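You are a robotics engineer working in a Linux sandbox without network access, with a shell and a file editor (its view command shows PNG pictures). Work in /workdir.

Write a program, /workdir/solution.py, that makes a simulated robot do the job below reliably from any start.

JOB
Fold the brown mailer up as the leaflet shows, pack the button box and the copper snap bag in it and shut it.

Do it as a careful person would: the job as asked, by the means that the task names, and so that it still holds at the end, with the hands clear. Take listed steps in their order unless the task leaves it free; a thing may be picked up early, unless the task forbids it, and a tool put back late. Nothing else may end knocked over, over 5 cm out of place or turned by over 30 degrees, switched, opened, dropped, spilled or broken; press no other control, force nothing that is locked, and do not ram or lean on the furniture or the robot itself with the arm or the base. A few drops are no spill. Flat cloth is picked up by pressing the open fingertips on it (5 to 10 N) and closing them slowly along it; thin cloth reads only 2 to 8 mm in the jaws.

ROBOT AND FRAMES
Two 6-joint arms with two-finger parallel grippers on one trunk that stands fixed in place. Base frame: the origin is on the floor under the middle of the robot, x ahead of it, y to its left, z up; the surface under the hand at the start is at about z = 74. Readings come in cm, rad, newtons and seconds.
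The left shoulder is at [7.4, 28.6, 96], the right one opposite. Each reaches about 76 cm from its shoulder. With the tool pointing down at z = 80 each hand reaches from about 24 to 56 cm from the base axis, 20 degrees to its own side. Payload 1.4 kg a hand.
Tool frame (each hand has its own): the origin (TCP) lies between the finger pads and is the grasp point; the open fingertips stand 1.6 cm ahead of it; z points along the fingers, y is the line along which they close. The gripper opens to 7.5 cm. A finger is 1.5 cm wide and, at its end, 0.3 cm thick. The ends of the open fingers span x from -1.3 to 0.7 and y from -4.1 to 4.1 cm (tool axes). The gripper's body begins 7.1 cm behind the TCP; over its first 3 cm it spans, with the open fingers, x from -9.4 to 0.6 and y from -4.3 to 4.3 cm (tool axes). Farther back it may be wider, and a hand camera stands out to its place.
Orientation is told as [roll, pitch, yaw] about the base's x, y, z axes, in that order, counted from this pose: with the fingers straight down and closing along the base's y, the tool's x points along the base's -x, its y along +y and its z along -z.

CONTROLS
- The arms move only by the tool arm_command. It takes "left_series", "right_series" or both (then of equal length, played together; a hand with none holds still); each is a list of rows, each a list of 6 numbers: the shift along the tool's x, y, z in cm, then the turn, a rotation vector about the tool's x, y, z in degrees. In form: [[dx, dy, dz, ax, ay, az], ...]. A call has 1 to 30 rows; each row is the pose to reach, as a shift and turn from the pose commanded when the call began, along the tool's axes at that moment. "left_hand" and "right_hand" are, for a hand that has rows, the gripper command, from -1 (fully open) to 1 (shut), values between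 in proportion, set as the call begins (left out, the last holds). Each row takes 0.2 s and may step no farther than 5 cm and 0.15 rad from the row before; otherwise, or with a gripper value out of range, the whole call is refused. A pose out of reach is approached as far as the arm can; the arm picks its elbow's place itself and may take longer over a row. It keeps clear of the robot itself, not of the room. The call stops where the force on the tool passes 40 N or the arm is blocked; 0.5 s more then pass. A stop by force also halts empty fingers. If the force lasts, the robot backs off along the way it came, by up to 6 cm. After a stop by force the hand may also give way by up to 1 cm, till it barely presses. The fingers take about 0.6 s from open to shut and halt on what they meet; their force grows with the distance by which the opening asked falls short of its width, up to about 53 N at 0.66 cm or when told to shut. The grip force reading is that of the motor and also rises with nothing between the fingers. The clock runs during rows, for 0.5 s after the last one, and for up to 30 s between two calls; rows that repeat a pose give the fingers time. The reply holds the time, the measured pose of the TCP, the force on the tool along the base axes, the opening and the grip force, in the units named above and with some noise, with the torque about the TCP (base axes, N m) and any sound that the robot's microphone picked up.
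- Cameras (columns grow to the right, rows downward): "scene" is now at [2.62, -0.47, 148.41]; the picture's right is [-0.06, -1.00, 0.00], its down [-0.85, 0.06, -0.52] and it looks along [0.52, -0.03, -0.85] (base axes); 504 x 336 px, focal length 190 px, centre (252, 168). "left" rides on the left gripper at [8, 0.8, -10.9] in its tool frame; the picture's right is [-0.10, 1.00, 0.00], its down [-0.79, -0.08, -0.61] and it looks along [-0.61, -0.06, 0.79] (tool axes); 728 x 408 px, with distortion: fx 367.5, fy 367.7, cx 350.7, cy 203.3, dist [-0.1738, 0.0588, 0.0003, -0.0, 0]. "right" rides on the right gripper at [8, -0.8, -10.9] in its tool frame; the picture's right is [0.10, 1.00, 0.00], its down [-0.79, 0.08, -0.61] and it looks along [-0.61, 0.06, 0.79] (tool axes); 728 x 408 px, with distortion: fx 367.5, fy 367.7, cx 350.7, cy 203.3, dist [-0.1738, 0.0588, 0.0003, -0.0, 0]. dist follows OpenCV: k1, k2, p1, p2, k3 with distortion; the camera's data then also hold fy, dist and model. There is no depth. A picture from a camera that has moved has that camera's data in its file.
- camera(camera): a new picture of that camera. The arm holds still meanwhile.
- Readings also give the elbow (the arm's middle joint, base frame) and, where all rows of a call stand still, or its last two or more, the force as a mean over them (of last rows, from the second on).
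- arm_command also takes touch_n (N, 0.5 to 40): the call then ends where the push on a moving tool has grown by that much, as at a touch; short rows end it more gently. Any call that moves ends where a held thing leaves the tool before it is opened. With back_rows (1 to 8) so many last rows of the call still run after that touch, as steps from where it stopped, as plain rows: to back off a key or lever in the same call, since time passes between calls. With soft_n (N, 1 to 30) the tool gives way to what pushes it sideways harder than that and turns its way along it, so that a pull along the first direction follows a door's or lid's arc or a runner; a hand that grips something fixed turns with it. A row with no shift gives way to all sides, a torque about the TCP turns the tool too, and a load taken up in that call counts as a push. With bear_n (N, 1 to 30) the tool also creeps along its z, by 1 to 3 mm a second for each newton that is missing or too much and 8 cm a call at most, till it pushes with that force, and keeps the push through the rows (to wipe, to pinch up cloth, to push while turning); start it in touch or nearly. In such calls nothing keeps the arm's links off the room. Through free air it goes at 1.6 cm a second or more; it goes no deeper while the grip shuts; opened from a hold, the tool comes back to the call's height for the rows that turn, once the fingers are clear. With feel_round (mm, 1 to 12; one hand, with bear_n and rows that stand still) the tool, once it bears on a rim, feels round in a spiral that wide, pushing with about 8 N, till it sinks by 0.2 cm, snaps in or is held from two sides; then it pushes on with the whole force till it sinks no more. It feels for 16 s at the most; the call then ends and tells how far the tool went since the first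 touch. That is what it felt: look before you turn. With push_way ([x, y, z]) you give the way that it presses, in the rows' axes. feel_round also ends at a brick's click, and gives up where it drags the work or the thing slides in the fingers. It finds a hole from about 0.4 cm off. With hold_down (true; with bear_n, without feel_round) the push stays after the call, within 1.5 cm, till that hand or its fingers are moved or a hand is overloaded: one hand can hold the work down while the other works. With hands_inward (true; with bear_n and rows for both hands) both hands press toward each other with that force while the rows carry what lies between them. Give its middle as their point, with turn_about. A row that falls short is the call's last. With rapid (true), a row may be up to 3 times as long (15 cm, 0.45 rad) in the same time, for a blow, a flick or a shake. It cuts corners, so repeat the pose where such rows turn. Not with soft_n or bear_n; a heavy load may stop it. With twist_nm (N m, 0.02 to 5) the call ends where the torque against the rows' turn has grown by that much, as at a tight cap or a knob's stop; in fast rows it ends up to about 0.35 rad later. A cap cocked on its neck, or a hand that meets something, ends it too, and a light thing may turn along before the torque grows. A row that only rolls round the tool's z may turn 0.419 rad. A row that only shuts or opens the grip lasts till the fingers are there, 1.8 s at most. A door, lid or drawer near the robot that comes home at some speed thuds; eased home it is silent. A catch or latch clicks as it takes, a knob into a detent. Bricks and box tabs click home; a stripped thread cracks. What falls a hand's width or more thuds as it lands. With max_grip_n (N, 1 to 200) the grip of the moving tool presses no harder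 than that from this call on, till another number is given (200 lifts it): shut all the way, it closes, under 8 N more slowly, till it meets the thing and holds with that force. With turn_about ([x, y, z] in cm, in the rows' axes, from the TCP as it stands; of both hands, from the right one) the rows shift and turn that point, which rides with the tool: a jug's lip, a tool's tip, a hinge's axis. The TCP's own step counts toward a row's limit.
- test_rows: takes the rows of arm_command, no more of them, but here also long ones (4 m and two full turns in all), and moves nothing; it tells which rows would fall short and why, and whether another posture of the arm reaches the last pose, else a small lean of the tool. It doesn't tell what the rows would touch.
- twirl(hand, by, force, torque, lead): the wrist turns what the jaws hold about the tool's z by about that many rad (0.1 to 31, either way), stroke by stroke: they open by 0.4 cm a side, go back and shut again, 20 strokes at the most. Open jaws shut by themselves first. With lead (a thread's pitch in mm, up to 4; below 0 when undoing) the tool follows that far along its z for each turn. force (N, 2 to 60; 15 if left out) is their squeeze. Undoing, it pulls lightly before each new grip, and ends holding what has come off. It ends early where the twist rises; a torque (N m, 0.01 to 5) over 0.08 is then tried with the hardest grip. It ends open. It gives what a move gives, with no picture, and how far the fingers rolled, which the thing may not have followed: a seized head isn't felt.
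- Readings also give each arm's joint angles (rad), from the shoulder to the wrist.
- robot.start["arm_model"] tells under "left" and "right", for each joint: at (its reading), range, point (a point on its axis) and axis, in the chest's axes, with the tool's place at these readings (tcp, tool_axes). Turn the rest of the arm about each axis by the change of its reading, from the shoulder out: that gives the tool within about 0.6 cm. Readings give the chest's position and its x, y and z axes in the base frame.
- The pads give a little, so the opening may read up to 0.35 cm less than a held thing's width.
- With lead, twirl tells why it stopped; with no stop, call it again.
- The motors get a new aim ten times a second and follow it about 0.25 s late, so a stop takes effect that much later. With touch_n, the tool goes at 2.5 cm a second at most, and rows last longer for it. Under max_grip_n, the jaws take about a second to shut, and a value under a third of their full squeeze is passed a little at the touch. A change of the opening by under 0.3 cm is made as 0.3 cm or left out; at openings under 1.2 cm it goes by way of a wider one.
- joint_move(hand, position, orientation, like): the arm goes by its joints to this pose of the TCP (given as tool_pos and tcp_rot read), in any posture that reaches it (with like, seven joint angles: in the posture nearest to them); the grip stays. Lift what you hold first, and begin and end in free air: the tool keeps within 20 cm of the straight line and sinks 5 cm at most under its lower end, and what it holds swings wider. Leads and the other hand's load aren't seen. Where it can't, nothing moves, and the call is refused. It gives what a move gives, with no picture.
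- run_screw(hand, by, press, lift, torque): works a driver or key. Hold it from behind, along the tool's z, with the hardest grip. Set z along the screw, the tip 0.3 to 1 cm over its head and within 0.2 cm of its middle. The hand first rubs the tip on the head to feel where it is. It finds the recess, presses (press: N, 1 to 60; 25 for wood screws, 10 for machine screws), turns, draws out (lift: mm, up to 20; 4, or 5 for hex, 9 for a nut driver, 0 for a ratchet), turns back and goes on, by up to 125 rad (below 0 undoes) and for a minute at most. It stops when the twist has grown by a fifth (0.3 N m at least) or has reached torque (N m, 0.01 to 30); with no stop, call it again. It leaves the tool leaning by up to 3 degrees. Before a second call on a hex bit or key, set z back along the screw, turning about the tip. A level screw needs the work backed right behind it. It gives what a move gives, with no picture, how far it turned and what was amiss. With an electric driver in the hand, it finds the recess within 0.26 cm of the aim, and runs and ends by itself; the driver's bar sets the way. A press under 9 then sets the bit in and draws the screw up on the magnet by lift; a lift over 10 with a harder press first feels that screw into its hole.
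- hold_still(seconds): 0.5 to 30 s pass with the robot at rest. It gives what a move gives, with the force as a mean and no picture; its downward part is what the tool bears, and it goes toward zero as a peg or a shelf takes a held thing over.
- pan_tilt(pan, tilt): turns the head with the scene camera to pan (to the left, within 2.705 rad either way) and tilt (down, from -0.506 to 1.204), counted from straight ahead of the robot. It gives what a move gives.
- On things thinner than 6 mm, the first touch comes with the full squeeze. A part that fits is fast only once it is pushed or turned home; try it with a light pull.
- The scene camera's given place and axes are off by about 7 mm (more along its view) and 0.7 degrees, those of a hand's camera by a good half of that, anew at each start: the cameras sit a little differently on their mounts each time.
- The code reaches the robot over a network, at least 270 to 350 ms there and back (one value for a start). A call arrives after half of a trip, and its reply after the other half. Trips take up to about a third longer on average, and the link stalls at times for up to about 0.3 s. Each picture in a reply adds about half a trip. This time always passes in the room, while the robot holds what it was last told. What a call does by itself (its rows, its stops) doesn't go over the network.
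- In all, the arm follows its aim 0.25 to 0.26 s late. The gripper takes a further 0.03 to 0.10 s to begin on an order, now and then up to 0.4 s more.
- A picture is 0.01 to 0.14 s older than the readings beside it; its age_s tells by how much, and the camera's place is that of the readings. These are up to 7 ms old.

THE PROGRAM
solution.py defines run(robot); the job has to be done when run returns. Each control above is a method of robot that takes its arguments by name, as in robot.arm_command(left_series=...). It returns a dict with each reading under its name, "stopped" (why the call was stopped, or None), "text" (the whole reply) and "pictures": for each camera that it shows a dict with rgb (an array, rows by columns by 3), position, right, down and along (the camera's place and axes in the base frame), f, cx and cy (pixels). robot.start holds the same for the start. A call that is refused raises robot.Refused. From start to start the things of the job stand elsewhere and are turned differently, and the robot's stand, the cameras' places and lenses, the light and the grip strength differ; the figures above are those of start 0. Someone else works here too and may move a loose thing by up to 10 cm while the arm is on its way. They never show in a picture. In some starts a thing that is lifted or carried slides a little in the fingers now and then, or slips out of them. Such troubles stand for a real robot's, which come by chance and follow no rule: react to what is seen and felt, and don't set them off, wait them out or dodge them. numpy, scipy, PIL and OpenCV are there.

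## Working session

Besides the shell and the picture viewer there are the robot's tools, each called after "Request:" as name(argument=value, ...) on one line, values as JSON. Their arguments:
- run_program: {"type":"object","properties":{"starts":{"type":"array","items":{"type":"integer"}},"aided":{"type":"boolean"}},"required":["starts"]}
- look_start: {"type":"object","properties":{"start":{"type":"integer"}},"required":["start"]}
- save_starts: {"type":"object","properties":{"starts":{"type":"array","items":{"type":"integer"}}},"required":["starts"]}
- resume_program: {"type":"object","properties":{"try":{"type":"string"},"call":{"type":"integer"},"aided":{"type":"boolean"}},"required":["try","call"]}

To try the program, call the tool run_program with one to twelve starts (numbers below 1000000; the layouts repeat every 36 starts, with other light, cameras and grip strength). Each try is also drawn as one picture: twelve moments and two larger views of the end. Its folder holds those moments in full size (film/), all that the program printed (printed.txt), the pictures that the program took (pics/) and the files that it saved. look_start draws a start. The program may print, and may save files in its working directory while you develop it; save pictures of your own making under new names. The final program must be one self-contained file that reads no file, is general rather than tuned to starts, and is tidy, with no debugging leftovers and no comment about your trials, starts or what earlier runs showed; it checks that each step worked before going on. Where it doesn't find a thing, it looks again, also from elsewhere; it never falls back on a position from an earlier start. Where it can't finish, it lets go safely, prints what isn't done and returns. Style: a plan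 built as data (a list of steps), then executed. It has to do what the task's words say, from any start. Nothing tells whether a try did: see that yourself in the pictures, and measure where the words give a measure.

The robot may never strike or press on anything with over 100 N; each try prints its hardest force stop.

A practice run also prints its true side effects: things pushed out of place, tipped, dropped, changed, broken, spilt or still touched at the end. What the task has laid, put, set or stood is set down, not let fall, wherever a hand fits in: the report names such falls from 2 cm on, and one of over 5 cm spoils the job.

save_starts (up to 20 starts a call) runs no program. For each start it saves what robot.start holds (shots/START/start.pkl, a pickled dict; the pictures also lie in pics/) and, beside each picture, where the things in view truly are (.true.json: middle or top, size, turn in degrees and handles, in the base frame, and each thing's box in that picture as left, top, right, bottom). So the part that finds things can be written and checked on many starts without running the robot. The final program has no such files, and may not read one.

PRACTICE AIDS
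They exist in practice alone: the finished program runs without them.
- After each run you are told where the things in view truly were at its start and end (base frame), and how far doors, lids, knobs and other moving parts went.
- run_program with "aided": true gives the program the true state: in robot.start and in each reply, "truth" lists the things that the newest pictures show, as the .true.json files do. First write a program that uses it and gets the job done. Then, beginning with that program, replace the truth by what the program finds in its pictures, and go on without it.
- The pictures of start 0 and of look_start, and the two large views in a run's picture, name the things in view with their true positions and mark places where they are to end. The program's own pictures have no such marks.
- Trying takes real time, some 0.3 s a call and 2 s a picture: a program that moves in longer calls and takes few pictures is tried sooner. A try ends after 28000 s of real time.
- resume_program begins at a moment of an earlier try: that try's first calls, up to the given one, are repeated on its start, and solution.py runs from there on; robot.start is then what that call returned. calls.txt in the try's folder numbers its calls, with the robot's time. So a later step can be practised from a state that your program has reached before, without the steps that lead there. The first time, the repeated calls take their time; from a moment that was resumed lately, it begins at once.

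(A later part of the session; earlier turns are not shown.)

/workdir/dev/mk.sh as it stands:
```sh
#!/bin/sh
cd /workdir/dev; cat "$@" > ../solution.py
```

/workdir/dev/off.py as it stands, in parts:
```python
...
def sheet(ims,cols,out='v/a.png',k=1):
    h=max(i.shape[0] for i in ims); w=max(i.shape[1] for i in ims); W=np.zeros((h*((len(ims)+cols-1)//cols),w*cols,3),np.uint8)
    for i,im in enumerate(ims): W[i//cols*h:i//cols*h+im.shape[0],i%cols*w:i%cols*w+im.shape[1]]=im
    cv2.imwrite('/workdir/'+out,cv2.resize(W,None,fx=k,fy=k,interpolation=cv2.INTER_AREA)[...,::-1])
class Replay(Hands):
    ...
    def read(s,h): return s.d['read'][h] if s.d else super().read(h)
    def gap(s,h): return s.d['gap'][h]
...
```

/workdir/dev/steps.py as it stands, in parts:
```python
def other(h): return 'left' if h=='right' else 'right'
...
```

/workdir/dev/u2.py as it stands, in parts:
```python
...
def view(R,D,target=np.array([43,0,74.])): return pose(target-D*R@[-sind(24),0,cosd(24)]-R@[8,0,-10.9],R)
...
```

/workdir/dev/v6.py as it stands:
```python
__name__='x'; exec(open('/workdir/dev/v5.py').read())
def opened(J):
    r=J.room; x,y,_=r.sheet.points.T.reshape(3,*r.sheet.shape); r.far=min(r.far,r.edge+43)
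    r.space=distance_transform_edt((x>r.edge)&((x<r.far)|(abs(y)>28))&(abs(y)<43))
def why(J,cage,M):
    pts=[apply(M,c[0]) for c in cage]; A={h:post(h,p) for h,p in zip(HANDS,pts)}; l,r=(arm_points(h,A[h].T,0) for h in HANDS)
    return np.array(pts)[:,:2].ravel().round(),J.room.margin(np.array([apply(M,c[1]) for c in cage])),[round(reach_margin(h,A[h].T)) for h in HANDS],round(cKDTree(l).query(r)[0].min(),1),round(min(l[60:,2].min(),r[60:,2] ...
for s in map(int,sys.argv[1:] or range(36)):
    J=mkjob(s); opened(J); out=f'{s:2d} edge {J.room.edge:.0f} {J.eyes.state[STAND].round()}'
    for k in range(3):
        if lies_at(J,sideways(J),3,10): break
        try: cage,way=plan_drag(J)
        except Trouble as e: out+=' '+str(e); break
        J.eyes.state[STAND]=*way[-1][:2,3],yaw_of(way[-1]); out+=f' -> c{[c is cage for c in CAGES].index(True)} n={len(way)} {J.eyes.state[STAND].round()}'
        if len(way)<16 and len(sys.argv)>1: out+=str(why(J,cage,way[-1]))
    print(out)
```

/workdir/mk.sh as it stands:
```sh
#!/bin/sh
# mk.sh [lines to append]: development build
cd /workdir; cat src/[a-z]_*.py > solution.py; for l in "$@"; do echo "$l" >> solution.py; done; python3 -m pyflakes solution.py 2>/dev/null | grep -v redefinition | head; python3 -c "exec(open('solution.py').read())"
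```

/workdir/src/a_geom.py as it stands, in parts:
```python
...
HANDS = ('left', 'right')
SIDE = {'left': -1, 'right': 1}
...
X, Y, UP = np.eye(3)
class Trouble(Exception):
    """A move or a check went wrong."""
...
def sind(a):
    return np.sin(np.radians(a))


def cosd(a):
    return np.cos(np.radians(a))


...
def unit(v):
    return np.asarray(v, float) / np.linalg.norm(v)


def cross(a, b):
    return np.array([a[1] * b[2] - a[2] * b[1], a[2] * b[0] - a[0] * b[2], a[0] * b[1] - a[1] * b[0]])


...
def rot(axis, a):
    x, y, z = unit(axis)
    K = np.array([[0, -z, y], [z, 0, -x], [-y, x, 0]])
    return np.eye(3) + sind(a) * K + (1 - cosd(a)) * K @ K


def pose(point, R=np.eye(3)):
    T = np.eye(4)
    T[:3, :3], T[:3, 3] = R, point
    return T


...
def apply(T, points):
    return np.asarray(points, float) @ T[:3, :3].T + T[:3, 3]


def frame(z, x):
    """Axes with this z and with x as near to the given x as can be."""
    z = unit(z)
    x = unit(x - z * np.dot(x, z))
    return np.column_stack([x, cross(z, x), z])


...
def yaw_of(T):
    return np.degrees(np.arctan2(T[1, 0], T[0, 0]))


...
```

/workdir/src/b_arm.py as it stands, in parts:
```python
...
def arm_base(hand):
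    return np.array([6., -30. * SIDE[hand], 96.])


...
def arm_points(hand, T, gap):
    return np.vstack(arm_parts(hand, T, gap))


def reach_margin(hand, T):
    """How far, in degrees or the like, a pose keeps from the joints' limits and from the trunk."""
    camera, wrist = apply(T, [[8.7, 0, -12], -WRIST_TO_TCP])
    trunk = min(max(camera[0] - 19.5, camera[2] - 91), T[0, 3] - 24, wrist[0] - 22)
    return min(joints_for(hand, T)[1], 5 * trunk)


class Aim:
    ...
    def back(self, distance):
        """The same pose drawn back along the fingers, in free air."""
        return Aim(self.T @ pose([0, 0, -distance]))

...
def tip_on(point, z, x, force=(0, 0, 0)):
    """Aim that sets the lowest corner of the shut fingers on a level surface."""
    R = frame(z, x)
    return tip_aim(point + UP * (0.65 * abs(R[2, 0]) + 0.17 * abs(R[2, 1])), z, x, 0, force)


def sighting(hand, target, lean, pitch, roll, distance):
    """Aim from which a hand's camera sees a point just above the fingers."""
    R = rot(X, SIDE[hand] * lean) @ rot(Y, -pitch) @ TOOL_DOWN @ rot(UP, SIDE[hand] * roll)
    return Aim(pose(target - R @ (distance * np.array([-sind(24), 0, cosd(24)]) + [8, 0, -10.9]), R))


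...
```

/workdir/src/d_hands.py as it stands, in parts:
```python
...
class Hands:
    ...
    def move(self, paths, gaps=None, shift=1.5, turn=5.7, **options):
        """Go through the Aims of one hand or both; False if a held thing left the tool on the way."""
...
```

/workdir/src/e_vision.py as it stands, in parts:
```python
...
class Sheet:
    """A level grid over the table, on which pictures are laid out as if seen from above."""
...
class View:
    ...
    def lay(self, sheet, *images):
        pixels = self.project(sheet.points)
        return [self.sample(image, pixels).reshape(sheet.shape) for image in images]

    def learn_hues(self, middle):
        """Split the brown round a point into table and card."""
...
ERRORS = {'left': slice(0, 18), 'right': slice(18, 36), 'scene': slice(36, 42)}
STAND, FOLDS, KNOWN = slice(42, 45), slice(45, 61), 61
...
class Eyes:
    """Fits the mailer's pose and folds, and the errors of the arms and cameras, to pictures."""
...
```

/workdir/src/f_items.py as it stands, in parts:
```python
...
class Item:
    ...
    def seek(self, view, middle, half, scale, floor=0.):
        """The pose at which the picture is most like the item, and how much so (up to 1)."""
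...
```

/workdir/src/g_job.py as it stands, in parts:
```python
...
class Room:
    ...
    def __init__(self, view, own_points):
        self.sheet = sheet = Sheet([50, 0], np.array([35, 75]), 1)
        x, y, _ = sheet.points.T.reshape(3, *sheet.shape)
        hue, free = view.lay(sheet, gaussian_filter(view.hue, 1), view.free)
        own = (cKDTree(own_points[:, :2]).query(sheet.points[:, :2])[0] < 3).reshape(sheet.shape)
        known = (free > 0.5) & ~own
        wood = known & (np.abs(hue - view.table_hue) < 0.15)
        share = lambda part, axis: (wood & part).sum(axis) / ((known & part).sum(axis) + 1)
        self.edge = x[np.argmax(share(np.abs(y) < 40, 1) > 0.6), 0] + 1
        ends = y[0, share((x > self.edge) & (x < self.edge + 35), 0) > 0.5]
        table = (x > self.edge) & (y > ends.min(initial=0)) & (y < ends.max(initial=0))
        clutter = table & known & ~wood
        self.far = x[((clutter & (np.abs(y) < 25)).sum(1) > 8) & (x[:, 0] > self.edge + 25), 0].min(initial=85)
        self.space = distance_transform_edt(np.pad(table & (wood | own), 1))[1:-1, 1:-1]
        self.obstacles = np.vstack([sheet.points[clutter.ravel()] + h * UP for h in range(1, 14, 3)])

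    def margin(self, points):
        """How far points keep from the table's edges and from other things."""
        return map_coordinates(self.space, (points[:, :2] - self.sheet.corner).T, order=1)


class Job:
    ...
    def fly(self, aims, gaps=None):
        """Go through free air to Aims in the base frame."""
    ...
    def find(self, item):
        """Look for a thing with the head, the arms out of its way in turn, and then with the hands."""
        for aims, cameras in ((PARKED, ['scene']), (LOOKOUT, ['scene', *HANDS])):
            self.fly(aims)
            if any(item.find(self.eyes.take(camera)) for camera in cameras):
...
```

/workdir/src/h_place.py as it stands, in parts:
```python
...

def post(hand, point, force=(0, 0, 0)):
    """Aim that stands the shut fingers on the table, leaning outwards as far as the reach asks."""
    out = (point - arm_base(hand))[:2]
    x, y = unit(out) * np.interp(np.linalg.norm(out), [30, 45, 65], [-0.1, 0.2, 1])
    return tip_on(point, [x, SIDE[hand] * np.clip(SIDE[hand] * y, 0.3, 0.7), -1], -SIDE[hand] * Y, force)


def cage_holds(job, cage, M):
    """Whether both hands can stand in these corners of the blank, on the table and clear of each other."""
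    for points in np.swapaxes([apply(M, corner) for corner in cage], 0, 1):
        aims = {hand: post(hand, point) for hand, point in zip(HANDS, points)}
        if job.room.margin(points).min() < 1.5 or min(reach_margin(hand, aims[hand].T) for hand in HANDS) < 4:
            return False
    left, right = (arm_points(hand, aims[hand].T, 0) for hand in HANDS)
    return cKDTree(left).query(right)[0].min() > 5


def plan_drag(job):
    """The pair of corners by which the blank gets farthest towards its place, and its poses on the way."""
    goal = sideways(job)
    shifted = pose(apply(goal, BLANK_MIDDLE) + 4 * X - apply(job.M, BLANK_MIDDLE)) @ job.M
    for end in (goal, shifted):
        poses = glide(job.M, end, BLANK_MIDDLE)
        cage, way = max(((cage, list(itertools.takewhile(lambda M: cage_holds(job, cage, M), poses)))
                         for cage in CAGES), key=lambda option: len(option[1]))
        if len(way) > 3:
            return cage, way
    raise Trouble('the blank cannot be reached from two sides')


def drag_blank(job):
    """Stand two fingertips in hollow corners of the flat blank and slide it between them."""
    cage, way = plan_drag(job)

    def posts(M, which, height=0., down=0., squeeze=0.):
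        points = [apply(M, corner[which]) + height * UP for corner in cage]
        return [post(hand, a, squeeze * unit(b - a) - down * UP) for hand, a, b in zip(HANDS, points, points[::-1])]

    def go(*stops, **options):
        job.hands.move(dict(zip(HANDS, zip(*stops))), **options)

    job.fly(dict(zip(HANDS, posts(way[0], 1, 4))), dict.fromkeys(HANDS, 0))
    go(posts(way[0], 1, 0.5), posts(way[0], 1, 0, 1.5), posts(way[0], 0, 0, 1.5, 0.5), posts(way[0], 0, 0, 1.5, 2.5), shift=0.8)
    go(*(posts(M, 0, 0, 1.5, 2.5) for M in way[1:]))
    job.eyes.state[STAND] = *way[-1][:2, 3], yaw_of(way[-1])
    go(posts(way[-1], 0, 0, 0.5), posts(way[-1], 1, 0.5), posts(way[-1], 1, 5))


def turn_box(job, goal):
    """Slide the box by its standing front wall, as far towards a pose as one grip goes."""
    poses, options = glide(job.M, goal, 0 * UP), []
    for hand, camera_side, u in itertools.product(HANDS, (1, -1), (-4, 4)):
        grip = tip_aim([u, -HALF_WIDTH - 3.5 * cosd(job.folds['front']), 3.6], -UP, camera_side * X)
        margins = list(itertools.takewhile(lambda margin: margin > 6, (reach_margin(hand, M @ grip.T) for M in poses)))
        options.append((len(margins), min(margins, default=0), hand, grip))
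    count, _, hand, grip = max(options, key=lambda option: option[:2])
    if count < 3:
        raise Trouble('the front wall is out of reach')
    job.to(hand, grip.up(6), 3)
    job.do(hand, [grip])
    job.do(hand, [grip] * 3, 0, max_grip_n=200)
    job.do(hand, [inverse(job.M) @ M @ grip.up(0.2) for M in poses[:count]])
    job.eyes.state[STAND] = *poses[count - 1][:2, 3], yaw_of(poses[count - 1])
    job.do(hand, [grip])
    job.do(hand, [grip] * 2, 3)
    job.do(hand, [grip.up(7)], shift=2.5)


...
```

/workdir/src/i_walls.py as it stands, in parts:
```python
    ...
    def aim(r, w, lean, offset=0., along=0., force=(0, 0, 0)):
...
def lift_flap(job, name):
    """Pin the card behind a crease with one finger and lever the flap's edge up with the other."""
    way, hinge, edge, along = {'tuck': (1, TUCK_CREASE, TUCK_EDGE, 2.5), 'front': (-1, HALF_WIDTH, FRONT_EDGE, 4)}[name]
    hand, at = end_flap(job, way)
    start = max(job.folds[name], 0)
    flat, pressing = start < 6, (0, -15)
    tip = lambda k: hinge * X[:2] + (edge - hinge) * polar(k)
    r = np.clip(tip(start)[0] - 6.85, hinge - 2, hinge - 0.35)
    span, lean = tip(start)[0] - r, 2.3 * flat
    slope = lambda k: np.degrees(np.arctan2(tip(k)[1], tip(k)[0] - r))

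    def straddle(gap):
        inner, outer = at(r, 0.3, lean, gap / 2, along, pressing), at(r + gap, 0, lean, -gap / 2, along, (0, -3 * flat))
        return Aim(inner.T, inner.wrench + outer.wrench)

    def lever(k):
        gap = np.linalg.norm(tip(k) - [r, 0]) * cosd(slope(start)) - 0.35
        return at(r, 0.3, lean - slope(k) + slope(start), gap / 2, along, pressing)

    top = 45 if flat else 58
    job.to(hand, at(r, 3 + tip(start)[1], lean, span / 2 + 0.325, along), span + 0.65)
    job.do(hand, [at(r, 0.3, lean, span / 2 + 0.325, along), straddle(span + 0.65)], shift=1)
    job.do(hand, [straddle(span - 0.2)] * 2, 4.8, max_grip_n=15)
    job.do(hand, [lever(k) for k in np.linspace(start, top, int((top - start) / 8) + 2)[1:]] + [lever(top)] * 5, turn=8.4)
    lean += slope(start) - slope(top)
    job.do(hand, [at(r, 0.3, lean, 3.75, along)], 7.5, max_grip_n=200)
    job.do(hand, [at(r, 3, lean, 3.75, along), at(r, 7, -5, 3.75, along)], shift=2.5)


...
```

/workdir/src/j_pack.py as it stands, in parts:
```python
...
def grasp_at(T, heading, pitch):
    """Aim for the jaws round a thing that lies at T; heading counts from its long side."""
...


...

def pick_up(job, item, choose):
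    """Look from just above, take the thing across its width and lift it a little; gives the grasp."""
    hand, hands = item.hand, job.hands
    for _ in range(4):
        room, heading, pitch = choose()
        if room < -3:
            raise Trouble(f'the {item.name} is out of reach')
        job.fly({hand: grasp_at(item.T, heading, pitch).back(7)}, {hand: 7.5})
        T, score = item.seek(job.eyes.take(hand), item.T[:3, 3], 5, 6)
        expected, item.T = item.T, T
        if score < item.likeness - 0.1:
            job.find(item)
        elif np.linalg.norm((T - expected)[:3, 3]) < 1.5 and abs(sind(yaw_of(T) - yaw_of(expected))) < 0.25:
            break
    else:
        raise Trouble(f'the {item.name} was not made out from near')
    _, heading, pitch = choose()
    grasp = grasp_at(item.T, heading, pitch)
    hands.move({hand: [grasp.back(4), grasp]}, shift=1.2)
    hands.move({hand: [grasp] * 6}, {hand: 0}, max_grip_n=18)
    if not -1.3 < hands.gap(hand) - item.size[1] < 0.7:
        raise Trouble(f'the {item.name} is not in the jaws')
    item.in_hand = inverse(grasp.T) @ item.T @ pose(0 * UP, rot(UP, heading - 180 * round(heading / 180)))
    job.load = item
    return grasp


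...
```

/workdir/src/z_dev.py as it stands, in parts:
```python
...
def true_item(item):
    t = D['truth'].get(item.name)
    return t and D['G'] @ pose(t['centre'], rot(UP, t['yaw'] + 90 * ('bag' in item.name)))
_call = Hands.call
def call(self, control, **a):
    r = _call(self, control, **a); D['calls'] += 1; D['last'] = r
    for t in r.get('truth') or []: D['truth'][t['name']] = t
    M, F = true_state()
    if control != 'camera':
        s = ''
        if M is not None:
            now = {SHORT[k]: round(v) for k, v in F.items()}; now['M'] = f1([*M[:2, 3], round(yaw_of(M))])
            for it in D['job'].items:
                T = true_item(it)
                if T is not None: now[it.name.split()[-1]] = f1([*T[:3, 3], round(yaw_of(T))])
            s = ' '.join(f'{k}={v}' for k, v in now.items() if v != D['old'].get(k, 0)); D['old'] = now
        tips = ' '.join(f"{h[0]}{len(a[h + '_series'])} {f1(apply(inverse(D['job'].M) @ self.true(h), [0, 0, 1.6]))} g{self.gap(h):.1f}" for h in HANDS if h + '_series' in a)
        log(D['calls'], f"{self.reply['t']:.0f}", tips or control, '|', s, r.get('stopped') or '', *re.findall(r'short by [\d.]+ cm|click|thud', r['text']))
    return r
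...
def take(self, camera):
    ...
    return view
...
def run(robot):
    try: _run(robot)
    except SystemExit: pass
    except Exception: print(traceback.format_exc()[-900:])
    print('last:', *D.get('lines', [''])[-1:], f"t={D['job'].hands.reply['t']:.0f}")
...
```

```bash
cd /workdir; python3 - <<'E'
p='/workdir/src/h_place.py'; s=open(p).read()
a=s.index('def post('); b=s.index('def cage_holds')
s=s[:a]+'''def post(hand, point, force=(0, 0, 0)):
    """Aim that stands the shut fingers' edge flat on the table, leaning as far as the reach asks."""
    out = (point - arm_base(hand)) * [1, 1, 0]
    lean = np.interp(np.linalg.norm(out), [45, 60], [0, 30])
    return tip_on(point, unit(out) * sind(lean) - UP * cosd(lean), SIDE[hand] * cross(out, UP), force)


'''+s[b:]
s=s.replace('''    go(posts(way[0], 1, 0.5), posts(way[0], 1, 0, 1.5), posts(way[0], 0, 0, 1.5, 0.5), posts(way[0], 0, 0, 1.5, 2.5), shift=0.8)
    go(*(posts(M, 0, 0, 1.5, 2.5) for M in way[1:]))''','''    go(posts(way[0], 1, 0.5), posts(way[0], 1, 0, 4), posts(way[0], 0, 0, 4, 1), posts(way[0], 0, 0, 4, 2.5), shift=0.8)
    for part in np.array_split(np.array(way[1:]), 3): go(*(posts(M, 0, 0, 4, 2.5) for M in part))''')
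s=s.replace("go(posts(way[-1], 0, 0, 0.5), posts(way[-1], 1, 0.5)","go(posts(way[-1], 0, 0, 2), posts(way[-1], 1, 0.5)")
open(p,'w').write(s)
p='/workdir/src/z_dev.py'; s=open(p).read()
s=s.replace("t['yaw'] + 90 * ('bag'","t.get('yaw', 909) + 90 * ('bag'")
s=s.replace("""g{self.gap(h):.1f}" for h""","""g{self.gap(h):.1f} F{np.linalg.norm(self.reply[h + '_wrist_force']):.0f}" for h""")
s=s.replace("r.get('stopped') or '', *re","(r.get('stopped') or '')[:60], *re").replace("format_exc()[-900:]","format_exc()[-500:]")
open(p,'w').write(s)
E
python3 dev/v6.py | awk 'gsub(/->/,"->")!=1' | sed 's/ \+/ /g'
cat > dev/v8.py <<'E'
exec(open('/workdir/dev/off.py').read())
def load(f):
    d=pickle.load(open(f,'rb')); H=Replay.__new__(Replay); H.d=d; H.way=d['way']; H.command=dict(d['read']); H.errors={h:d['state'][ERRORS[h]] for h in HANDS}
    E=Eyes.__new__(Eyes); E.hands,E.state,E.spread,E.hues,E.mounts=H,d['state'].copy(),d['spread'].copy(),dict(d['hues']),d['mounts']
    return d,E,E.take(d['cam'])
def ortho(d,v,S): return np.stack(v.lay(S,*np.moveaxis(d['pic']['rgb'].astype(np.float32),2,0)),-1).astype(np.uint8)
E
cat > dev/v9.py <<'E'
exec(open('/workdir/dev/v8.py').read())
for s in (0,7,19,24):
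    d,E,v=load(f'runs/076_start{s}/p001_scene.pkl'); v.learn_hues([45,0]); S=Sheet([30,25],np.array([12,8]),1); h,b=v.lay(S,v.hue,v.blue); print(s,round(v.table_hue,2)); print(np.median(h,1)[::2]); print(np.median(b,1)[::2])
ims=[]
for f in ('076_start0/p012_left','076_start24/p015_left','076_start7/p012_right'):
    d,E,v=load(f'runs/{f}.pkl'); im=d['pic']['rgb'].copy(); im[v.free<.5]//=2; ims.append(im[::-1,::-1])
sheet(ims,3,k=.6)
E
python3 dev/v9.py
```

```text
 0 edge 33 [51. -9. 96.] -> c1 n=12 [ 47. 3. 158.] -> c2 n=16 [ 45. 6. 180.]
 1 edge 21 [40. 0. 77.] -> c13 n=13 [39. -5. 15.] -> c14 n=16 [38. -6. -0.]
 6 edge 25 [44. -7. 68.] -> c13 n=12 [40. -7. 18.] -> c14 n=16 [38. -6. -0.]
13 edge 20 [ 32. -20. -135.] -> c9 n=4 [ 33. -15. -144.] -> c8 n=16 [ 38. 6. -180.]
16 edge 20 [47. -5. 88.] -> c13 n=14 [39. -7. 12.] -> c14 n=16 [38. -6. -0.]
23 edge 21 [ 31. -7. -95.] the blank cannot be reached from two sides
24 edge 34 [ 46. -5. -87.] -> c5 n=10 [ 45. -7. -35.] -> c4 n=16 [46. -6. 0.]
0 -0.29
[-0.01 -0.12 -0.13 -0.11 -0.1  -0.1  -0.08 -0.2  -0.3  -0.29 -0.3  -0.32 -0.32]
[ 0.03 -0.24 -0.26 -0.24 -0.21 -0.2  -0.19 -0.43 -0.59 -0.51 -0.58 -0.6  -0.58]
7 -0.38
[-0.06 -0.12 -0.12 -0.36 -0.35 -0.38 -0.36 -0.37 -0.36 -0.37 -0.3  -0.31 -0.33]
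[-0.13 -0.29 -0.3  -0.74 -0.69 -0.8  -0.72 -0.75 -0.74 -0.78 -0.67 -0.68 -0.73]
19 -0.34
[-0.18 -0.29 -0.33 -0.26 -0.19 -0.19 -0.19 -0.21 -0.23 -0.19 -0.18 -0.19 -0.28]
[-0.3  -0.54 -0.63 -0.49 -0.5  -0.48 -0.48 -0.5  -0.51 -0.47 -0.47 -0.48 -0.59]
24 -0.4
[-0.06 -0.09 -0.1  -0.08 -0.08 -0.09 -0.09 -0.08 -0.39 -0.4  -0.41 -0.4  -0.39]
[-0.13 -0.25 -0.24 -0.22 -0.21 -0.22 -0.22 -0.21 -0.84 -0.83 -0.87 -0.92 -0.84]
```

View /workdir/v/a.png

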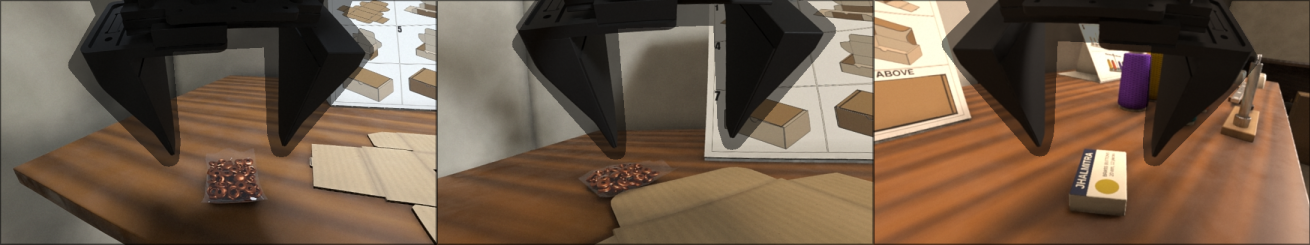

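```bash
cd /workdir; python3 - <<'E'
p='/workdir/src/h_place.py'; s=open(p).read()
a=s.index('def post('); b=s.index('def plan_drag')
s=s[:a]+'''def posts(cage, M, corner=0, height=0., down=0., squeeze=0.):
    """Aims that stand the edges of the shut fingers flat on the table, in two corners of the blank."""
    points, aims = [apply(M, spots[corner]) + height * UP for spots in cage], []
    for hand, point, facing in zip(HANDS, points, points[::-1]):
        out = (point - arm_base(hand)) * [1, 1, 0]
        lean = np.interp(np.linalg.norm(out), [45, 60], [0, 30])
        if np.linalg.norm(cage[0][0] - cage[1][0]) < 25:      # so close, the wrists have to lean apart
            out, lean = SIDE[hand] * Y, 15
        aims.append(tip_on(point, unit(out) * sind(lean) - UP * cosd(lean), SIDE[hand] * cross(out, UP) * np.sign(out[0] - 1e-6),
                           squeeze * unit(facing - point) - down * UP))
    return aims


def cage_holds(job, cage, M):
    """Whether both hands can stand in these corners, on the table and clear of each other."""
    for corner in (1, 0):
        aims = dict(zip(HANDS, posts(cage, M, corner)))
        if (job.room.margin(apply(M, [spots[corner] for spots in cage])).min() < 1.5
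                or min(reach_margin(hand, aim.T) for hand, aim in aims.items()) < 4):
            return False
    left, right = (arm_points(hand, aim.T, 0) for hand, aim in aims.items())
    return cKDTree(left).query(right)[0].min() > 5


'''+s[b:]
a=s.index('def drag_blank'); b=s.index('def turn_box')
s=s[:a]+'''def drag_blank(job):
    """Stand two fingertips in hollow corners of the flat blank and slide it between them."""
    cage, way = plan_drag(job)
    first, last = way[0], way[-1]
    go = lambda *stops, **options: job.hands.move(dict(zip(HANDS, zip(*stops))), **options)
    job.fly(dict(zip(HANDS, posts(cage, first, 1, 4))), dict.fromkeys(HANDS, 0))
    go(posts(cage, first, 1, 0.5), posts(cage, first, 1, 0, 4), posts(cage, first, 0, 0, 4, 1),
       posts(cage, first, 0, 0, 4, 2.5), shift=0.8)
    for part in np.array_split(np.array(way[1:]), 3): go(*(posts(cage, M, 0, 0, 4, 2.5) for M in part))
    job.eyes.state[STAND] = *last[:2, 3], yaw_of(last)
    go(posts(cage, last, 0, 0, 2), posts(cage, last, 1, 0.5), posts(cage, last, 1, 5))


'''+s[b:]
s=s.replace("SIDE[hand] * cross(out, UP) * np.sign(out[0] - 1e-6),","camera,").replace("        if np.linalg.norm(cage[0][0]","        camera = SIDE[hand] * cross(out, UP)\n        if np.linalg.norm(cage[0][0]").replace("out, lean = SIDE[hand] * Y, 15","out, lean, camera = SIDE[hand] * Y, 15, -X")
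open(p,'w').write(s)
p='/workdir/src/g_job.py'; s=open(p).read()
s=s.replace("wood = known & (np.abs(hue - view.table_hue) < 0.15)","wood, other = (known & (sign * (np.abs(hue - view.table_hue) - limit) > 0) for sign, limit in ((-1, 0.11), (1, 0.16)))")
s=s.replace("clutter = table & known & ~wood","clutter = table & other").replace("np.pad(table & (wood | own), 1)","np.pad(table & ~clutter & (free > 0.5), 1)")
open(p,'w').write(s)
p='/workdir/src/j_pack.py'; s=open(p).read()
a=s.index('def pick_up'); b=s.index('    hands.move({hand: [grasp.back(4)')
s=s[:a]+'''def overhead(job, item):
    """The steepest view of a thing that its hand can get."""
    headings = [yaw_of(frame(UP, item.T[:3, 3] - arm_base(item.hand))) + turn for turn in (0, -40, 40, -80, 80)]
    aims = [pose(item.T[:3, 3], rot(UP, heading)) @ sighting(item.hand, UP, 0, pitch, 0, 24)
            for pitch in (0, 10, 20, 30) for heading in headings]
    return max(aims, key=lambda aim: min(reach_margin(item.hand, aim.T), 4))


def pick_up(job, item, choose):
    """Look from above and once more from just behind, then take the thing across its width; gives the grasp."""
    hand, hands = item.hand, job.hands
    for _ in range(4):
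        job.fly({hand: overhead(job, item)}, {hand: 7.5})
        item.T, score = item.seek(job.eyes.take(hand), item.T[:3, 3], 5, 6)
        if score < item.likeness - 0.1:
            job.find(item)
            continue
        room, heading, pitch = choose()
        if room < -3:
            raise Trouble(f'the {item.name} is out of reach')
        grasp = grasp_at(item.T, heading, pitch)
        job.fly({hand: grasp.back(7)})
        T, score = item.seek(job.eyes.take(hand), item.T[:3, 3], 3, 6)
        if score > item.likeness - 0.2 and np.linalg.norm((T - item.T)[:3, 3]) < 1.8:
            break
    else:
        raise Trouble(f'the {item.name} was not made out from near')
'''+s[b:]
open(p,'w').write(s)
p='/workdir/src/i_walls.py'; s=open(p).read()
s=s.replace("flat, pressing = start < 6, (0, -15)","flat, pressing = start < 6, (0, -12)").replace("FRONT_EDGE, 4)}","FRONT_EDGE, 3)}")
open(p,'w').write(s)
E
sed -i 's/^def why.*/def why(J,cage,M): return ""\ndef old():/' dev/v6.py; python3 dev/v6.py | awk 'gsub(/->/,"->")!=1' | sed 's/ \+/ /g'; ./mk.sh; python3 dev/dry.py 7 | head -3
```

```text
 0 edge 33 [51. -9. 96.] -> c1 n=12 [ 47. 3. 158.] -> c2 n=16 [ 45. 6. 180.]
 1 edge 21 [40. 0. 77.] -> c13 n=13 [39. -5. 15.] -> c14 n=16 [38. -6. -0.]
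 6 edge 25 [44. -7. 68.] -> c13 n=12 [40. -7. 18.] -> c14 n=16 [38. -6. -0.]
13 edge 21 [ 32. -20. -135.] -> c9 n=4 [ 33. -15. -144.] -> c8 n=16 [ 38. 6. -180.]
16 edge 20 [47. -5. 88.] -> c13 n=14 [39. -7. 12.] -> c14 n=16 [38. -6. -0.]
23 edge 21 [ 31. -7. -95.] -> c7 n=6 [ 32. -2. -123.] -> c8 n=16 [ 38. 6. -180.]
24 edge 35 [ 46. -5. -87.] -> c5 n=10 [ 45. -7. -35.] -> c4 n=16 [47. -6. 0.]
move_aside ['button box'] margin 12 t 22 cpu 1.3 [ 39.3   2.5 -97. ]
[ 40. -32.] TrueTraceback (most recent call last):
  File "/workdir/dev/dry.py", line 29, in <module>
    go(lay_sideways); go(lift_flap,'tuck',tuck=20); go(lift_flap,'front',front=20); go(raise_front_and_back,front=86,back=86); go(turn_box,FACING)
    ~~^^^^^^^^^^^^^^
  File "/workdir/dev/dry.py", line 25, in go
    R.worst=99; t=R.t; c=time.time(); f(J,*a); J.fly(LOOKOUT); print(f.__name__,[getattr(x,'name',x) for x in a if not isinstance(x,np.ndarray)],'margin %.0f t %.0f cpu %.1f'%(R.worst,R.t-t,time.time()-c),J.eyes.state[STAND]); setf(**k)
                                      ~^^^^^^
  File "<string>", line 1057, in lay_sideways
  File "<string>", line 1022, in drag_blank
  File "<string>", line 1017, in plan_drag
x.Trouble: the blank cannot be reached from two sides
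```

```bash
cd /workdir && ls && wc -l src/*.py && cat mk.sh && ls runs | tail -8
```

```text
dev
kin.py
lay.py
mk.sh
pics
runs
shots
solution.py
src
start0
v
  115 src/a_geom.py
  182 src/b_arm.py
   74 src/c_mailer.py
   80 src/d_hands.py
  292 src/e_vision.py
   67 src/f_items.py
  142 src/g_job.py
  105 src/h_place.py
  189 src/i_walls.py
  142 src/j_pack.py
  109 src/k_lid.py
   86 src/l_plan.py
  118 src/z_dev.py
 1701 total
#!/bin/sh
# mk.sh [lines to append]: development build
cd /workdir; cat src/[a-z]_*.py > solution.py; for l in "$@"; do echo "$l" >> solution.py; done; python3 -m pyflakes solution.py 2>/dev/null | grep -v redefinition | head; python3 -c "exec(open('solution.py').read())"
075_start19
075_start24
075_start28
075_start7
076_start0
076_start19
076_start24
076_start7
```

```bash
cd /workdir && cat src/a_geom.py src/b_arm.py src/c_mailer.py
```

```text
"""Fold a roll-end mailer from its flat blank, pack two things in it and shut it.

Lengths are in cm, angles in degrees (joint angles in rad), forces in N.  The mailer's frame has its
origin on the table under the middle of the bottom, u along the front wall and v towards the lid.
The arms are soft, so every move is an Aim: a true tool pose and the wrench to be exerted there.
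"""
import contextlib
import itertools
import re
from collections import namedtuple

import cv2
import numpy as np
from scipy.linalg import block_diag
from scipy.ndimage import distance_transform_edt, gaussian_filter, map_coordinates
from scipy.spatial import cKDTree
from scipy.spatial.transform import Rotation

TABLE = 74.0
HANDS = ('left', 'right')
SIDE = {'left': -1, 'right': 1}
OTHER = {'left': 'right', 'right': 'left'}
X, Y, UP = np.eye(3)


class Trouble(Exception):
    """A move or a check went wrong."""


# ---------------------------------------------------------------------------------------- geometry

def sind(a):
    return np.sin(np.radians(a))


def cosd(a):
    return np.cos(np.radians(a))


def wrap(a):
    return (a + 180) % 360 - 180


def unit(v):
    return np.asarray(v, float) / np.linalg.norm(v)


def cross(a, b):
    return np.array([a[1] * b[2] - a[2] * b[1], a[2] * b[0] - a[0] * b[2], a[0] * b[1] - a[1] * b[0]])


def polar(a):
    return np.array([cosd(a), sind(a)])


def rot(axis, a):
    x, y, z = unit(axis)
    K = np.array([[0, -z, y], [z, 0, -x], [-y, x, 0]])
    return np.eye(3) + sind(a) * K + (1 - cosd(a)) * K @ K


def pose(point, R=np.eye(3)):
    T = np.eye(4)
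    T[:3, :3], T[:3, 3] = R, point
    return T


def on_table(x, y, yaw):
    return pose([x, y, TABLE], rot(UP, yaw))


def about(point, axis, a):
    """Turn by a about a line."""
    R = rot(axis, a)
    return pose(point - R @ point, R)


def inverse(T):
    return pose(-T[:3, :3].T @ T[:3, 3], T[:3, :3].T)


def apply(T, points):
    return np.asarray(points, float) @ T[:3, :3].T + T[:3, 3]


def frame(z, x):
    """Axes with this z and with x as near to the given x as can be."""
    z = unit(z)
    x = unit(x - z * np.dot(x, z))
    return np.column_stack([x, cross(z, x), z])


def twist(v):
    return pose(v[:3], Rotation.from_rotvec(v[3:6], degrees=True).as_matrix())


def untwist(T):
    return np.r_[T[:3, 3], Rotation.from_matrix(T[:3, :3]).as_rotvec(degrees=True)]


def yaw_of(T):
    return np.degrees(np.arctan2(T[1, 0], T[0, 0]))


def inside(polygon, points):
    a, b = polygon[None], np.roll(polygon, -1, 0)[None]
    x, y = points[:, :1], points[:, 1:2]
    crossing = a[..., 0] + (y - a[..., 1]) * (b[..., 0] - a[..., 0]) / (b[..., 1] - a[..., 1] + 1e-12)
    return (((a[..., 1] > y) != (b[..., 1] > y)) & (x < crossing)).sum(1) % 2 == 1


def grid(*axes):
    return np.stack(np.meshgrid(*axes, indexing='ij'), -1).reshape(-1, len(axes))


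# ----------------------------------------------------------------------------------------- the arm

TOOL_DOWN = np.diag([-1., 1., -1.])
UPPER_ARM, FOREARM, ELBOW_BEND, WRIST_LINK = 26.4, 25.224, 0.2402, 7.4
WRIST_TO_TCP = np.array([4.4, 0, 16.63])
FINGERTIP = 1.6
JOINT_RANGE = np.array([[-2.583, 2.583], [-1.536, 2.059], [0.25, 3.054],
                        [-1.536, 1.536], [-1.536, 1.536], [-2.059, 2.059]])
STIFFNESS = np.array([1.3, 1.3, 1.3, 0.19, 0.19, 0.18])     # N m a degree, in the motors' control
SAG = np.array([0, 0.04, 0.03, 0.7, 0.65, 0])               # degrees a N m, unseen by the readings
PLAY = np.array([0.17, 0.04, 0, 0.02, 0.07, 0.05])          # degrees, unseen by the readings
FRICTION = np.array([0.29, 0.82, 0.55, 0.45, 0.38, 0.47])   # degrees by which a moving joint trails


def arm_base(hand):
    return np.array([6., -30. * SIDE[hand], 96.])


def chain(hand, q):
    """Points on the six joint axes, the axes and the tool's pose."""
    ahead = np.array([np.cos(q[0]), np.sin(q[0]), 0])
    across = np.array([-ahead[1], ahead[0], 0])
    upper, fore, link = (np.sin(a) * ahead + np.cos(a) * UP
                         for a in (q[1], q[1] + q[2] - ELBOW_BEND, q[1] + q[2] + q[3]))
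    points = np.cumsum([arm_base(hand), 2 * ahead, UPPER_ARM * upper, FOREARM * fore,
                        WRIST_LINK * link, 0 * UP], axis=0)
    z = link * np.cos(q[4]) + across * np.sin(q[4])
    x0 = cross(across, link)
    x = x0 * np.cos(q[5]) + cross(z, x0) * np.sin(q[5])
    R = np.column_stack([x, cross(z, x), z])
    return points, np.array([UP, across, across, across, -x0, z]), pose(points[4] + R @ WRIST_TO_TCP, R)


def forward(hand, q):
    return chain(hand, q)[2]


def joints_for(hand, T):
    """Joint angles for a tool pose, and by how many degrees they keep from their limits."""
    x, z = T[:3, 0], T[:3, 2]
    wrist = T[:3, 3] - T[:3, :3] @ WRIST_TO_TCP - arm_base(hand)
    yaw = np.arctan2(wrist[1], wrist[0])
    ahead = np.array([np.cos(yaw), np.sin(yaw), 0])
    across = np.array([-ahead[1], ahead[0], 0])
    link = unit(z - across * (z @ across))
    out, up = (wrist - WRIST_LINK * link) @ ahead - 2, (wrist - WRIST_LINK * link)[2]
    span = np.hypot(out, up)
    bend = np.arccos(np.clip((span**2 - UPPER_ARM**2 - FOREARM**2) / (2 * UPPER_ARM * FOREARM), -1, 1))
    shoulder = np.arctan2(out, up) - np.arctan2(FOREARM * np.sin(bend), UPPER_ARM + FOREARM * np.cos(bend))
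    pitch = np.arctan2(link @ ahead, link[2]) % (2 * np.pi) - shoulder - bend - ELBOW_BEND
    x0 = cross(across, link)
    q = np.array([yaw, shoulder, bend + ELBOW_BEND, pitch, np.arcsin(np.clip(z @ across, -1, 1)),
                  np.arctan2(cross(x0, x) @ z, x0 @ x)])
    margin = np.degrees(np.minimum(q - JOINT_RANGE[:, 0], JOINT_RANGE[:, 1] - q)).min()
    return q, min(margin, 8 * (UPPER_ARM + FOREARM - span))


def joint_torques(hand, q, wrench):
    """N m at the joints for a wrench (N, N cm) at the TCP."""
    points, axes, T = chain(hand, q)
    return (np.cross(axes, T[:3, 3] - points) @ wrench[:3] + axes @ wrench[3:]) / 100


def weight_torques(hand, q):
    points, axes, T = chain(hand, q)
    middles = np.array([points[0], points[1:3].mean(0), points[2:4].mean(0), points[3:5].mean(0),
                        points[4], apply(T, [-3, 0, -10])])
    masses = np.array([0, 1.2, 1.0, 0.4, 0.4, 0.8])
    beyond = np.cumsum(masses[::-1])[::-1, None]
    levers = np.cumsum((masses[:, None] * middles)[::-1], axis=0)[::-1] - beyond * points
    return 0.0981 * (levers[:, 0] * axes[:, 1] - levers[:, 1] * axes[:, 0])


def true_pose(hand, q, way, errors):
    """Where the tool truly is at these readings; errors: six joint offsets and a twist of the stand."""
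    bent = q + np.radians(errors[:6] + SAG * weight_torques(hand, q) - PLAY * way)
    return pose([35, 0, TABLE]) @ twist(errors[6:12]) @ pose([-35, 0, -TABLE]) @ forward(hand, bent)


def joint_path(hand, start, end, step):
    a, b = joints_for(hand, start)[0], joints_for(hand, end)[0]
    count = int(np.abs(b - a).max() / step) + 1
    return [forward(hand, a + (b - a) * k / count) for k in range(1, count)] + [end]


def rod(a, b, radius, rings):
    a, b = np.asarray(a, float), np.asarray(b, float)
    R = frame(b - a, np.eye(3)[np.abs(b - a).argmin()])
    ring = radius * polar(np.arange(0, 360, 36)).T @ R[:, :2].T
    return np.vstack([a + (b - a) * t + ring for t in np.linspace(0, 1, rings)])


FINGER = np.array([(x, y, FINGERTIP - d) for d in np.linspace(0, 8.1, 8)
                   for x in np.linspace(0.7, -0.65 - 0.87 * d, 2 + int(d / 1.5))
                   for y in (0, np.interp(d, [0, 4.5, 7.5], [0.3, 1.2, 2.5]))])
RAIL = grid(np.linspace(-9.4, 0.6, 6), np.linspace(-4.3, 4.3, 5), [-7.1, -9.3])
GRIPPER_MOTOR = rod([-4.4, 0, -10], [-4.4, 0, -19.5], 3, 5)
CAMERA_ARM = np.vstack([rod([-1, 0, -12.6], [7, 0, -12.4], 0.7, 4), rod([8, 0, -11], [9.4, 0, -12.9], 1.8, 2)])


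def arm_parts(hand, T, gap):
    """Points on the skin of an arm: one array for each convex part, the two fingers first."""
    points, axes, _ = chain(hand, joints_for(hand, T)[0])
    tool = [(FINGER + [0, gap / 2, 0]) * [1, s, 1] for s in (1, -1)]
    tool += [RAIL, GRIPPER_MOTOR, CAMERA_ARM - [0, 0.8 * SIDE[hand], 0]]
    return [apply(T, part) for part in tool] + [
        rod(points[4] + 4 * axes[4], points[4] + 9.5 * axes[4], 3, 3),
        rod(points[3] - 3.5 * axes[3], points[3] + 3.5 * axes[3], 3.2, 3),
        rod(points[3], points[2], 3.5, 8), rod(points[2], points[1], 4.5, 4)]


def arm_points(hand, T, gap):
    return np.vstack(arm_parts(hand, T, gap))


def reach_margin(hand, T):
    """How far, in degrees or the like, a pose keeps from the joints' limits and from the trunk."""
    camera, wrist = apply(T, [[8.7, 0, -12], -WRIST_TO_TCP])
    trunk = min(max(camera[0] - 19.5, camera[2] - 91), T[0, 3] - 24, wrist[0] - 22)
    return min(joints_for(hand, T)[1], 5 * trunk)


class Aim:
    """A true tool pose, and the wrench (N, N cm about the TCP) that the tool is to exert there."""
    __array_ufunc__ = None

    def __init__(self, T, wrench=np.zeros(6)):
        self.T, self.wrench = T, wrench

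    def __rmatmul__(self, M):
        return Aim(M @ self.T, (self.wrench.reshape(2, 3) @ M[:3, :3].T).ravel())

    def back(self, distance):
        """The same pose drawn back along the fingers, in free air."""
        return Aim(self.T @ pose([0, 0, -distance]))

    def up(self, height):
        return Aim(pose(height * UP) @ self.T)

    def steps_to(self, end, shift, turn):
        move = untwist(inverse(self.T) @ end.T)
        length = np.linalg.norm(move[:3]) + np.linalg.norm(end.wrench[:3] - self.wrench[:3]) / 4
        return max(1, int(np.ceil(max(length / shift, np.linalg.norm(move[3:]) / turn) - 1e-6)))

    def towards(self, end, count):
        move = untwist(inverse(self.T) @ end.T)
        return [Aim(self.T @ twist(move * k), self.wrench * (1 - k) + end.wrench * k)
                for k in np.arange(1, count + 1) / count]


def in_step(starts, paths, shift, turn):
    """Short steps along the hands' paths, as many for one hand as for the other."""
    steps = {hand: [starts[hand]] for hand in paths}
    for k in range(max(map(len, paths.values()))):
        ends = {hand: path[min(k, len(path) - 1)] for hand, path in paths.items()}
        count = max(steps[hand][-1].steps_to(end, shift, turn) for hand, end in ends.items())
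        for hand, end in ends.items():
            steps[hand] += steps[hand][-1].towards(end, count)
    return {hand: path[1:] for hand, path in steps.items()}


def tip_aim(point, z, x, offset=0., force=(0, 0, 0)):
    """Aim that brings the fingertip which lies at offset along the tool's y to a point."""
    R = frame(z, x)
    lever = R @ [0, offset, FINGERTIP]
    return Aim(pose(point - lever, R), np.r_[force, cross(lever, force)])


def tip_on(point, z, x, force=(0, 0, 0)):
    """Aim that sets the lowest corner of the shut fingers on a level surface."""
    R = frame(z, x)
    return tip_aim(point + UP * (0.65 * abs(R[2, 0]) + 0.17 * abs(R[2, 1])), z, x, 0, force)


def sighting(hand, target, lean, pitch, roll, distance):
    """Aim from which a hand's camera sees a point just above the fingers."""
    R = rot(X, SIDE[hand] * lean) @ rot(Y, -pitch) @ TOOL_DOWN @ rot(UP, SIDE[hand] * roll)
    return Aim(pose(target - R @ (distance * np.array([-sind(24), 0, cosd(24)]) + [8, 0, -10.9]), R))


PARKED = {hand: Aim(pose([27, -38 * s, 97], rot(UP, -20 * s) @ rot(Y, -20) @ TOOL_DOWN))
          for hand, s in SIDE.items()}
# -------------------------------------------------------------------------------------- the mailer

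CARD = 0.3
HALF_LENGTH, HALF_WIDTH = 8.83, 5.17
FRONT_EDGE, LID_CREASE, TUCK_CREASE, TUCK_EDGE = 11.21, 11.27, 21.2, 26.75
EAR_CREASE, WING_CREASE = 8.47, 7.73
LID_HINGE = np.array([0, 5.2, 6.25])
LID_DEPTH = TUCK_CREASE - LID_CREASE


def arc(u, v, radius, start, end):
    return [tuple([u, v] + radius * polar(a)) for a in np.linspace(start, end, 5)]


def make_panels():
    """Name: parent, a point on the crease, the way across the crease, outline on the flat blank."""
    panels = {
        'bottom': (None, (0, 0), (0, 1), [(-8.83, -5.17), (8.83, -5.17), (8.83, 5.17), (-8.83, 5.17)]),
        'front': ('bottom', (0, -5.17), (0, -1), [(-8.5, -5.17), (-8.5, -11.21), *arc(0, -11.21, 1.12, 180, 0),
                                                  (8.5, -11.21), (8.5, -5.17)]),
        'back': ('bottom', (0, 5.17), (0, 1), [(-8.5, 5.17), (8.5, 5.17), (8.5, 11.3), (-8.5, 11.3)]),
        'lid': ('back', (0, 11.27), (0, 1), [(-7.73, 11.27), (7.73, 11.27), (7.73, 21.2), (-7.73, 21.2)]),
        'tuck': ('lid', (0, 21.2), (0, 1), [(7.29, 21.2), *arc(5.09, 24.55, 2.2, 0, 90),
                                            *arc(-5.09, 24.55, 2.2, 90, 180), (-7.29, 21.2)])}
    paired = {
        'outer': ('bottom', [(8.83, -5.33), (14.93, -5.33), (14.93, 5.33), (8.83, 5.33)]),
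        'top': ('outer', [(14.93, -5.33), (15.6, -5.33), (15.6, 5.33), (14.93, 5.33)]),
        'inner': ('top', [(15.6, -4.94), (21.59, -4.65), (21.59, 4.65), (15.6, 4.94)]),
        'back ear': ('back', [(8.47, 5.6), (12.9, 5.6), (13.25, 5.95), (13.25, 9.6), (10.7, 11.02), (8.47, 11.19)]),
        'front ear': ('front', [(8.47, -11.09), (10.7, -10.94), (13.23, -9.5), (13.23, -5.92), (12.9, -5.57),
                                (8.47, -5.57)]),
        'wing': ('lid', [(7.73, 11.6), (8.7, 11.8), (9.6, 12.15), (10.5, 12.8), (11.3, 13.6), (12.2, 14.77),
                         (12.95, 16.0), (12.95, 18.97), (7.73, 20.83)])}
    for hand, s in SIDE.items():
        for name, (parent, outline) in paired.items():
            parent = f'{hand} {parent}' if parent in paired else parent
            panels[f'{hand} {name}'] = (parent, (s * outline[0][0], 0), (s, 0), [(s * u, v) for u, v in outline][::s])
    return panels


PANELS = make_panels()
NAMES = list(PANELS)
PARENT = [-1] + [NAMES.index(PANELS[name][0]) for name in NAMES[1:]]
CARRIES = np.linalg.inv(np.eye(len(NAMES)) - np.equal.outer(range(len(NAMES)), PARENT)) > 0.5
CREASE_POINT = np.array([[*p[1], 0.] for p in PANELS.values()])
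CREASE_AXIS = np.array([[p[2][1], -p[2][0], 0.] for p in PANELS.values()])
OUTLINES = [np.array(p[3]) for p in PANELS.values()]


def panel_frames(folds):
    """Frames that take points of the flat blank to the folded mailer; folds: name -> angle."""
    frames = [pose([0, 0, CARD / 2])]
    for i in range(1, len(NAMES)):
        frames.append(frames[PARENT[i]] @ about(CREASE_POINT[i], CREASE_AXIS[i], folds.get(NAMES[i], 0)))
    return np.array(frames)


def place_points(frames, owners, points):
    return np.einsum('nij,nj->ni', frames[owners, :3, :3], points) + frames[owners, :3, 3]


def make_skin():
    points = grid(np.arange(-21.5, 22, 0.6), np.arange(-11.1, 27, 0.6), [0.])
    found = [np.flatnonzero(inside(outline, points)) for outline in OUTLINES]
    return np.repeat(np.arange(len(NAMES)), [len(k) for k in found]), points[np.concatenate(found)]


SKIN_OWNER, SKIN = make_skin()


def mailer_points(M, folds):
    return apply(M, place_points(panel_frames(folds), SKIN_OWNER, SKIN))
```

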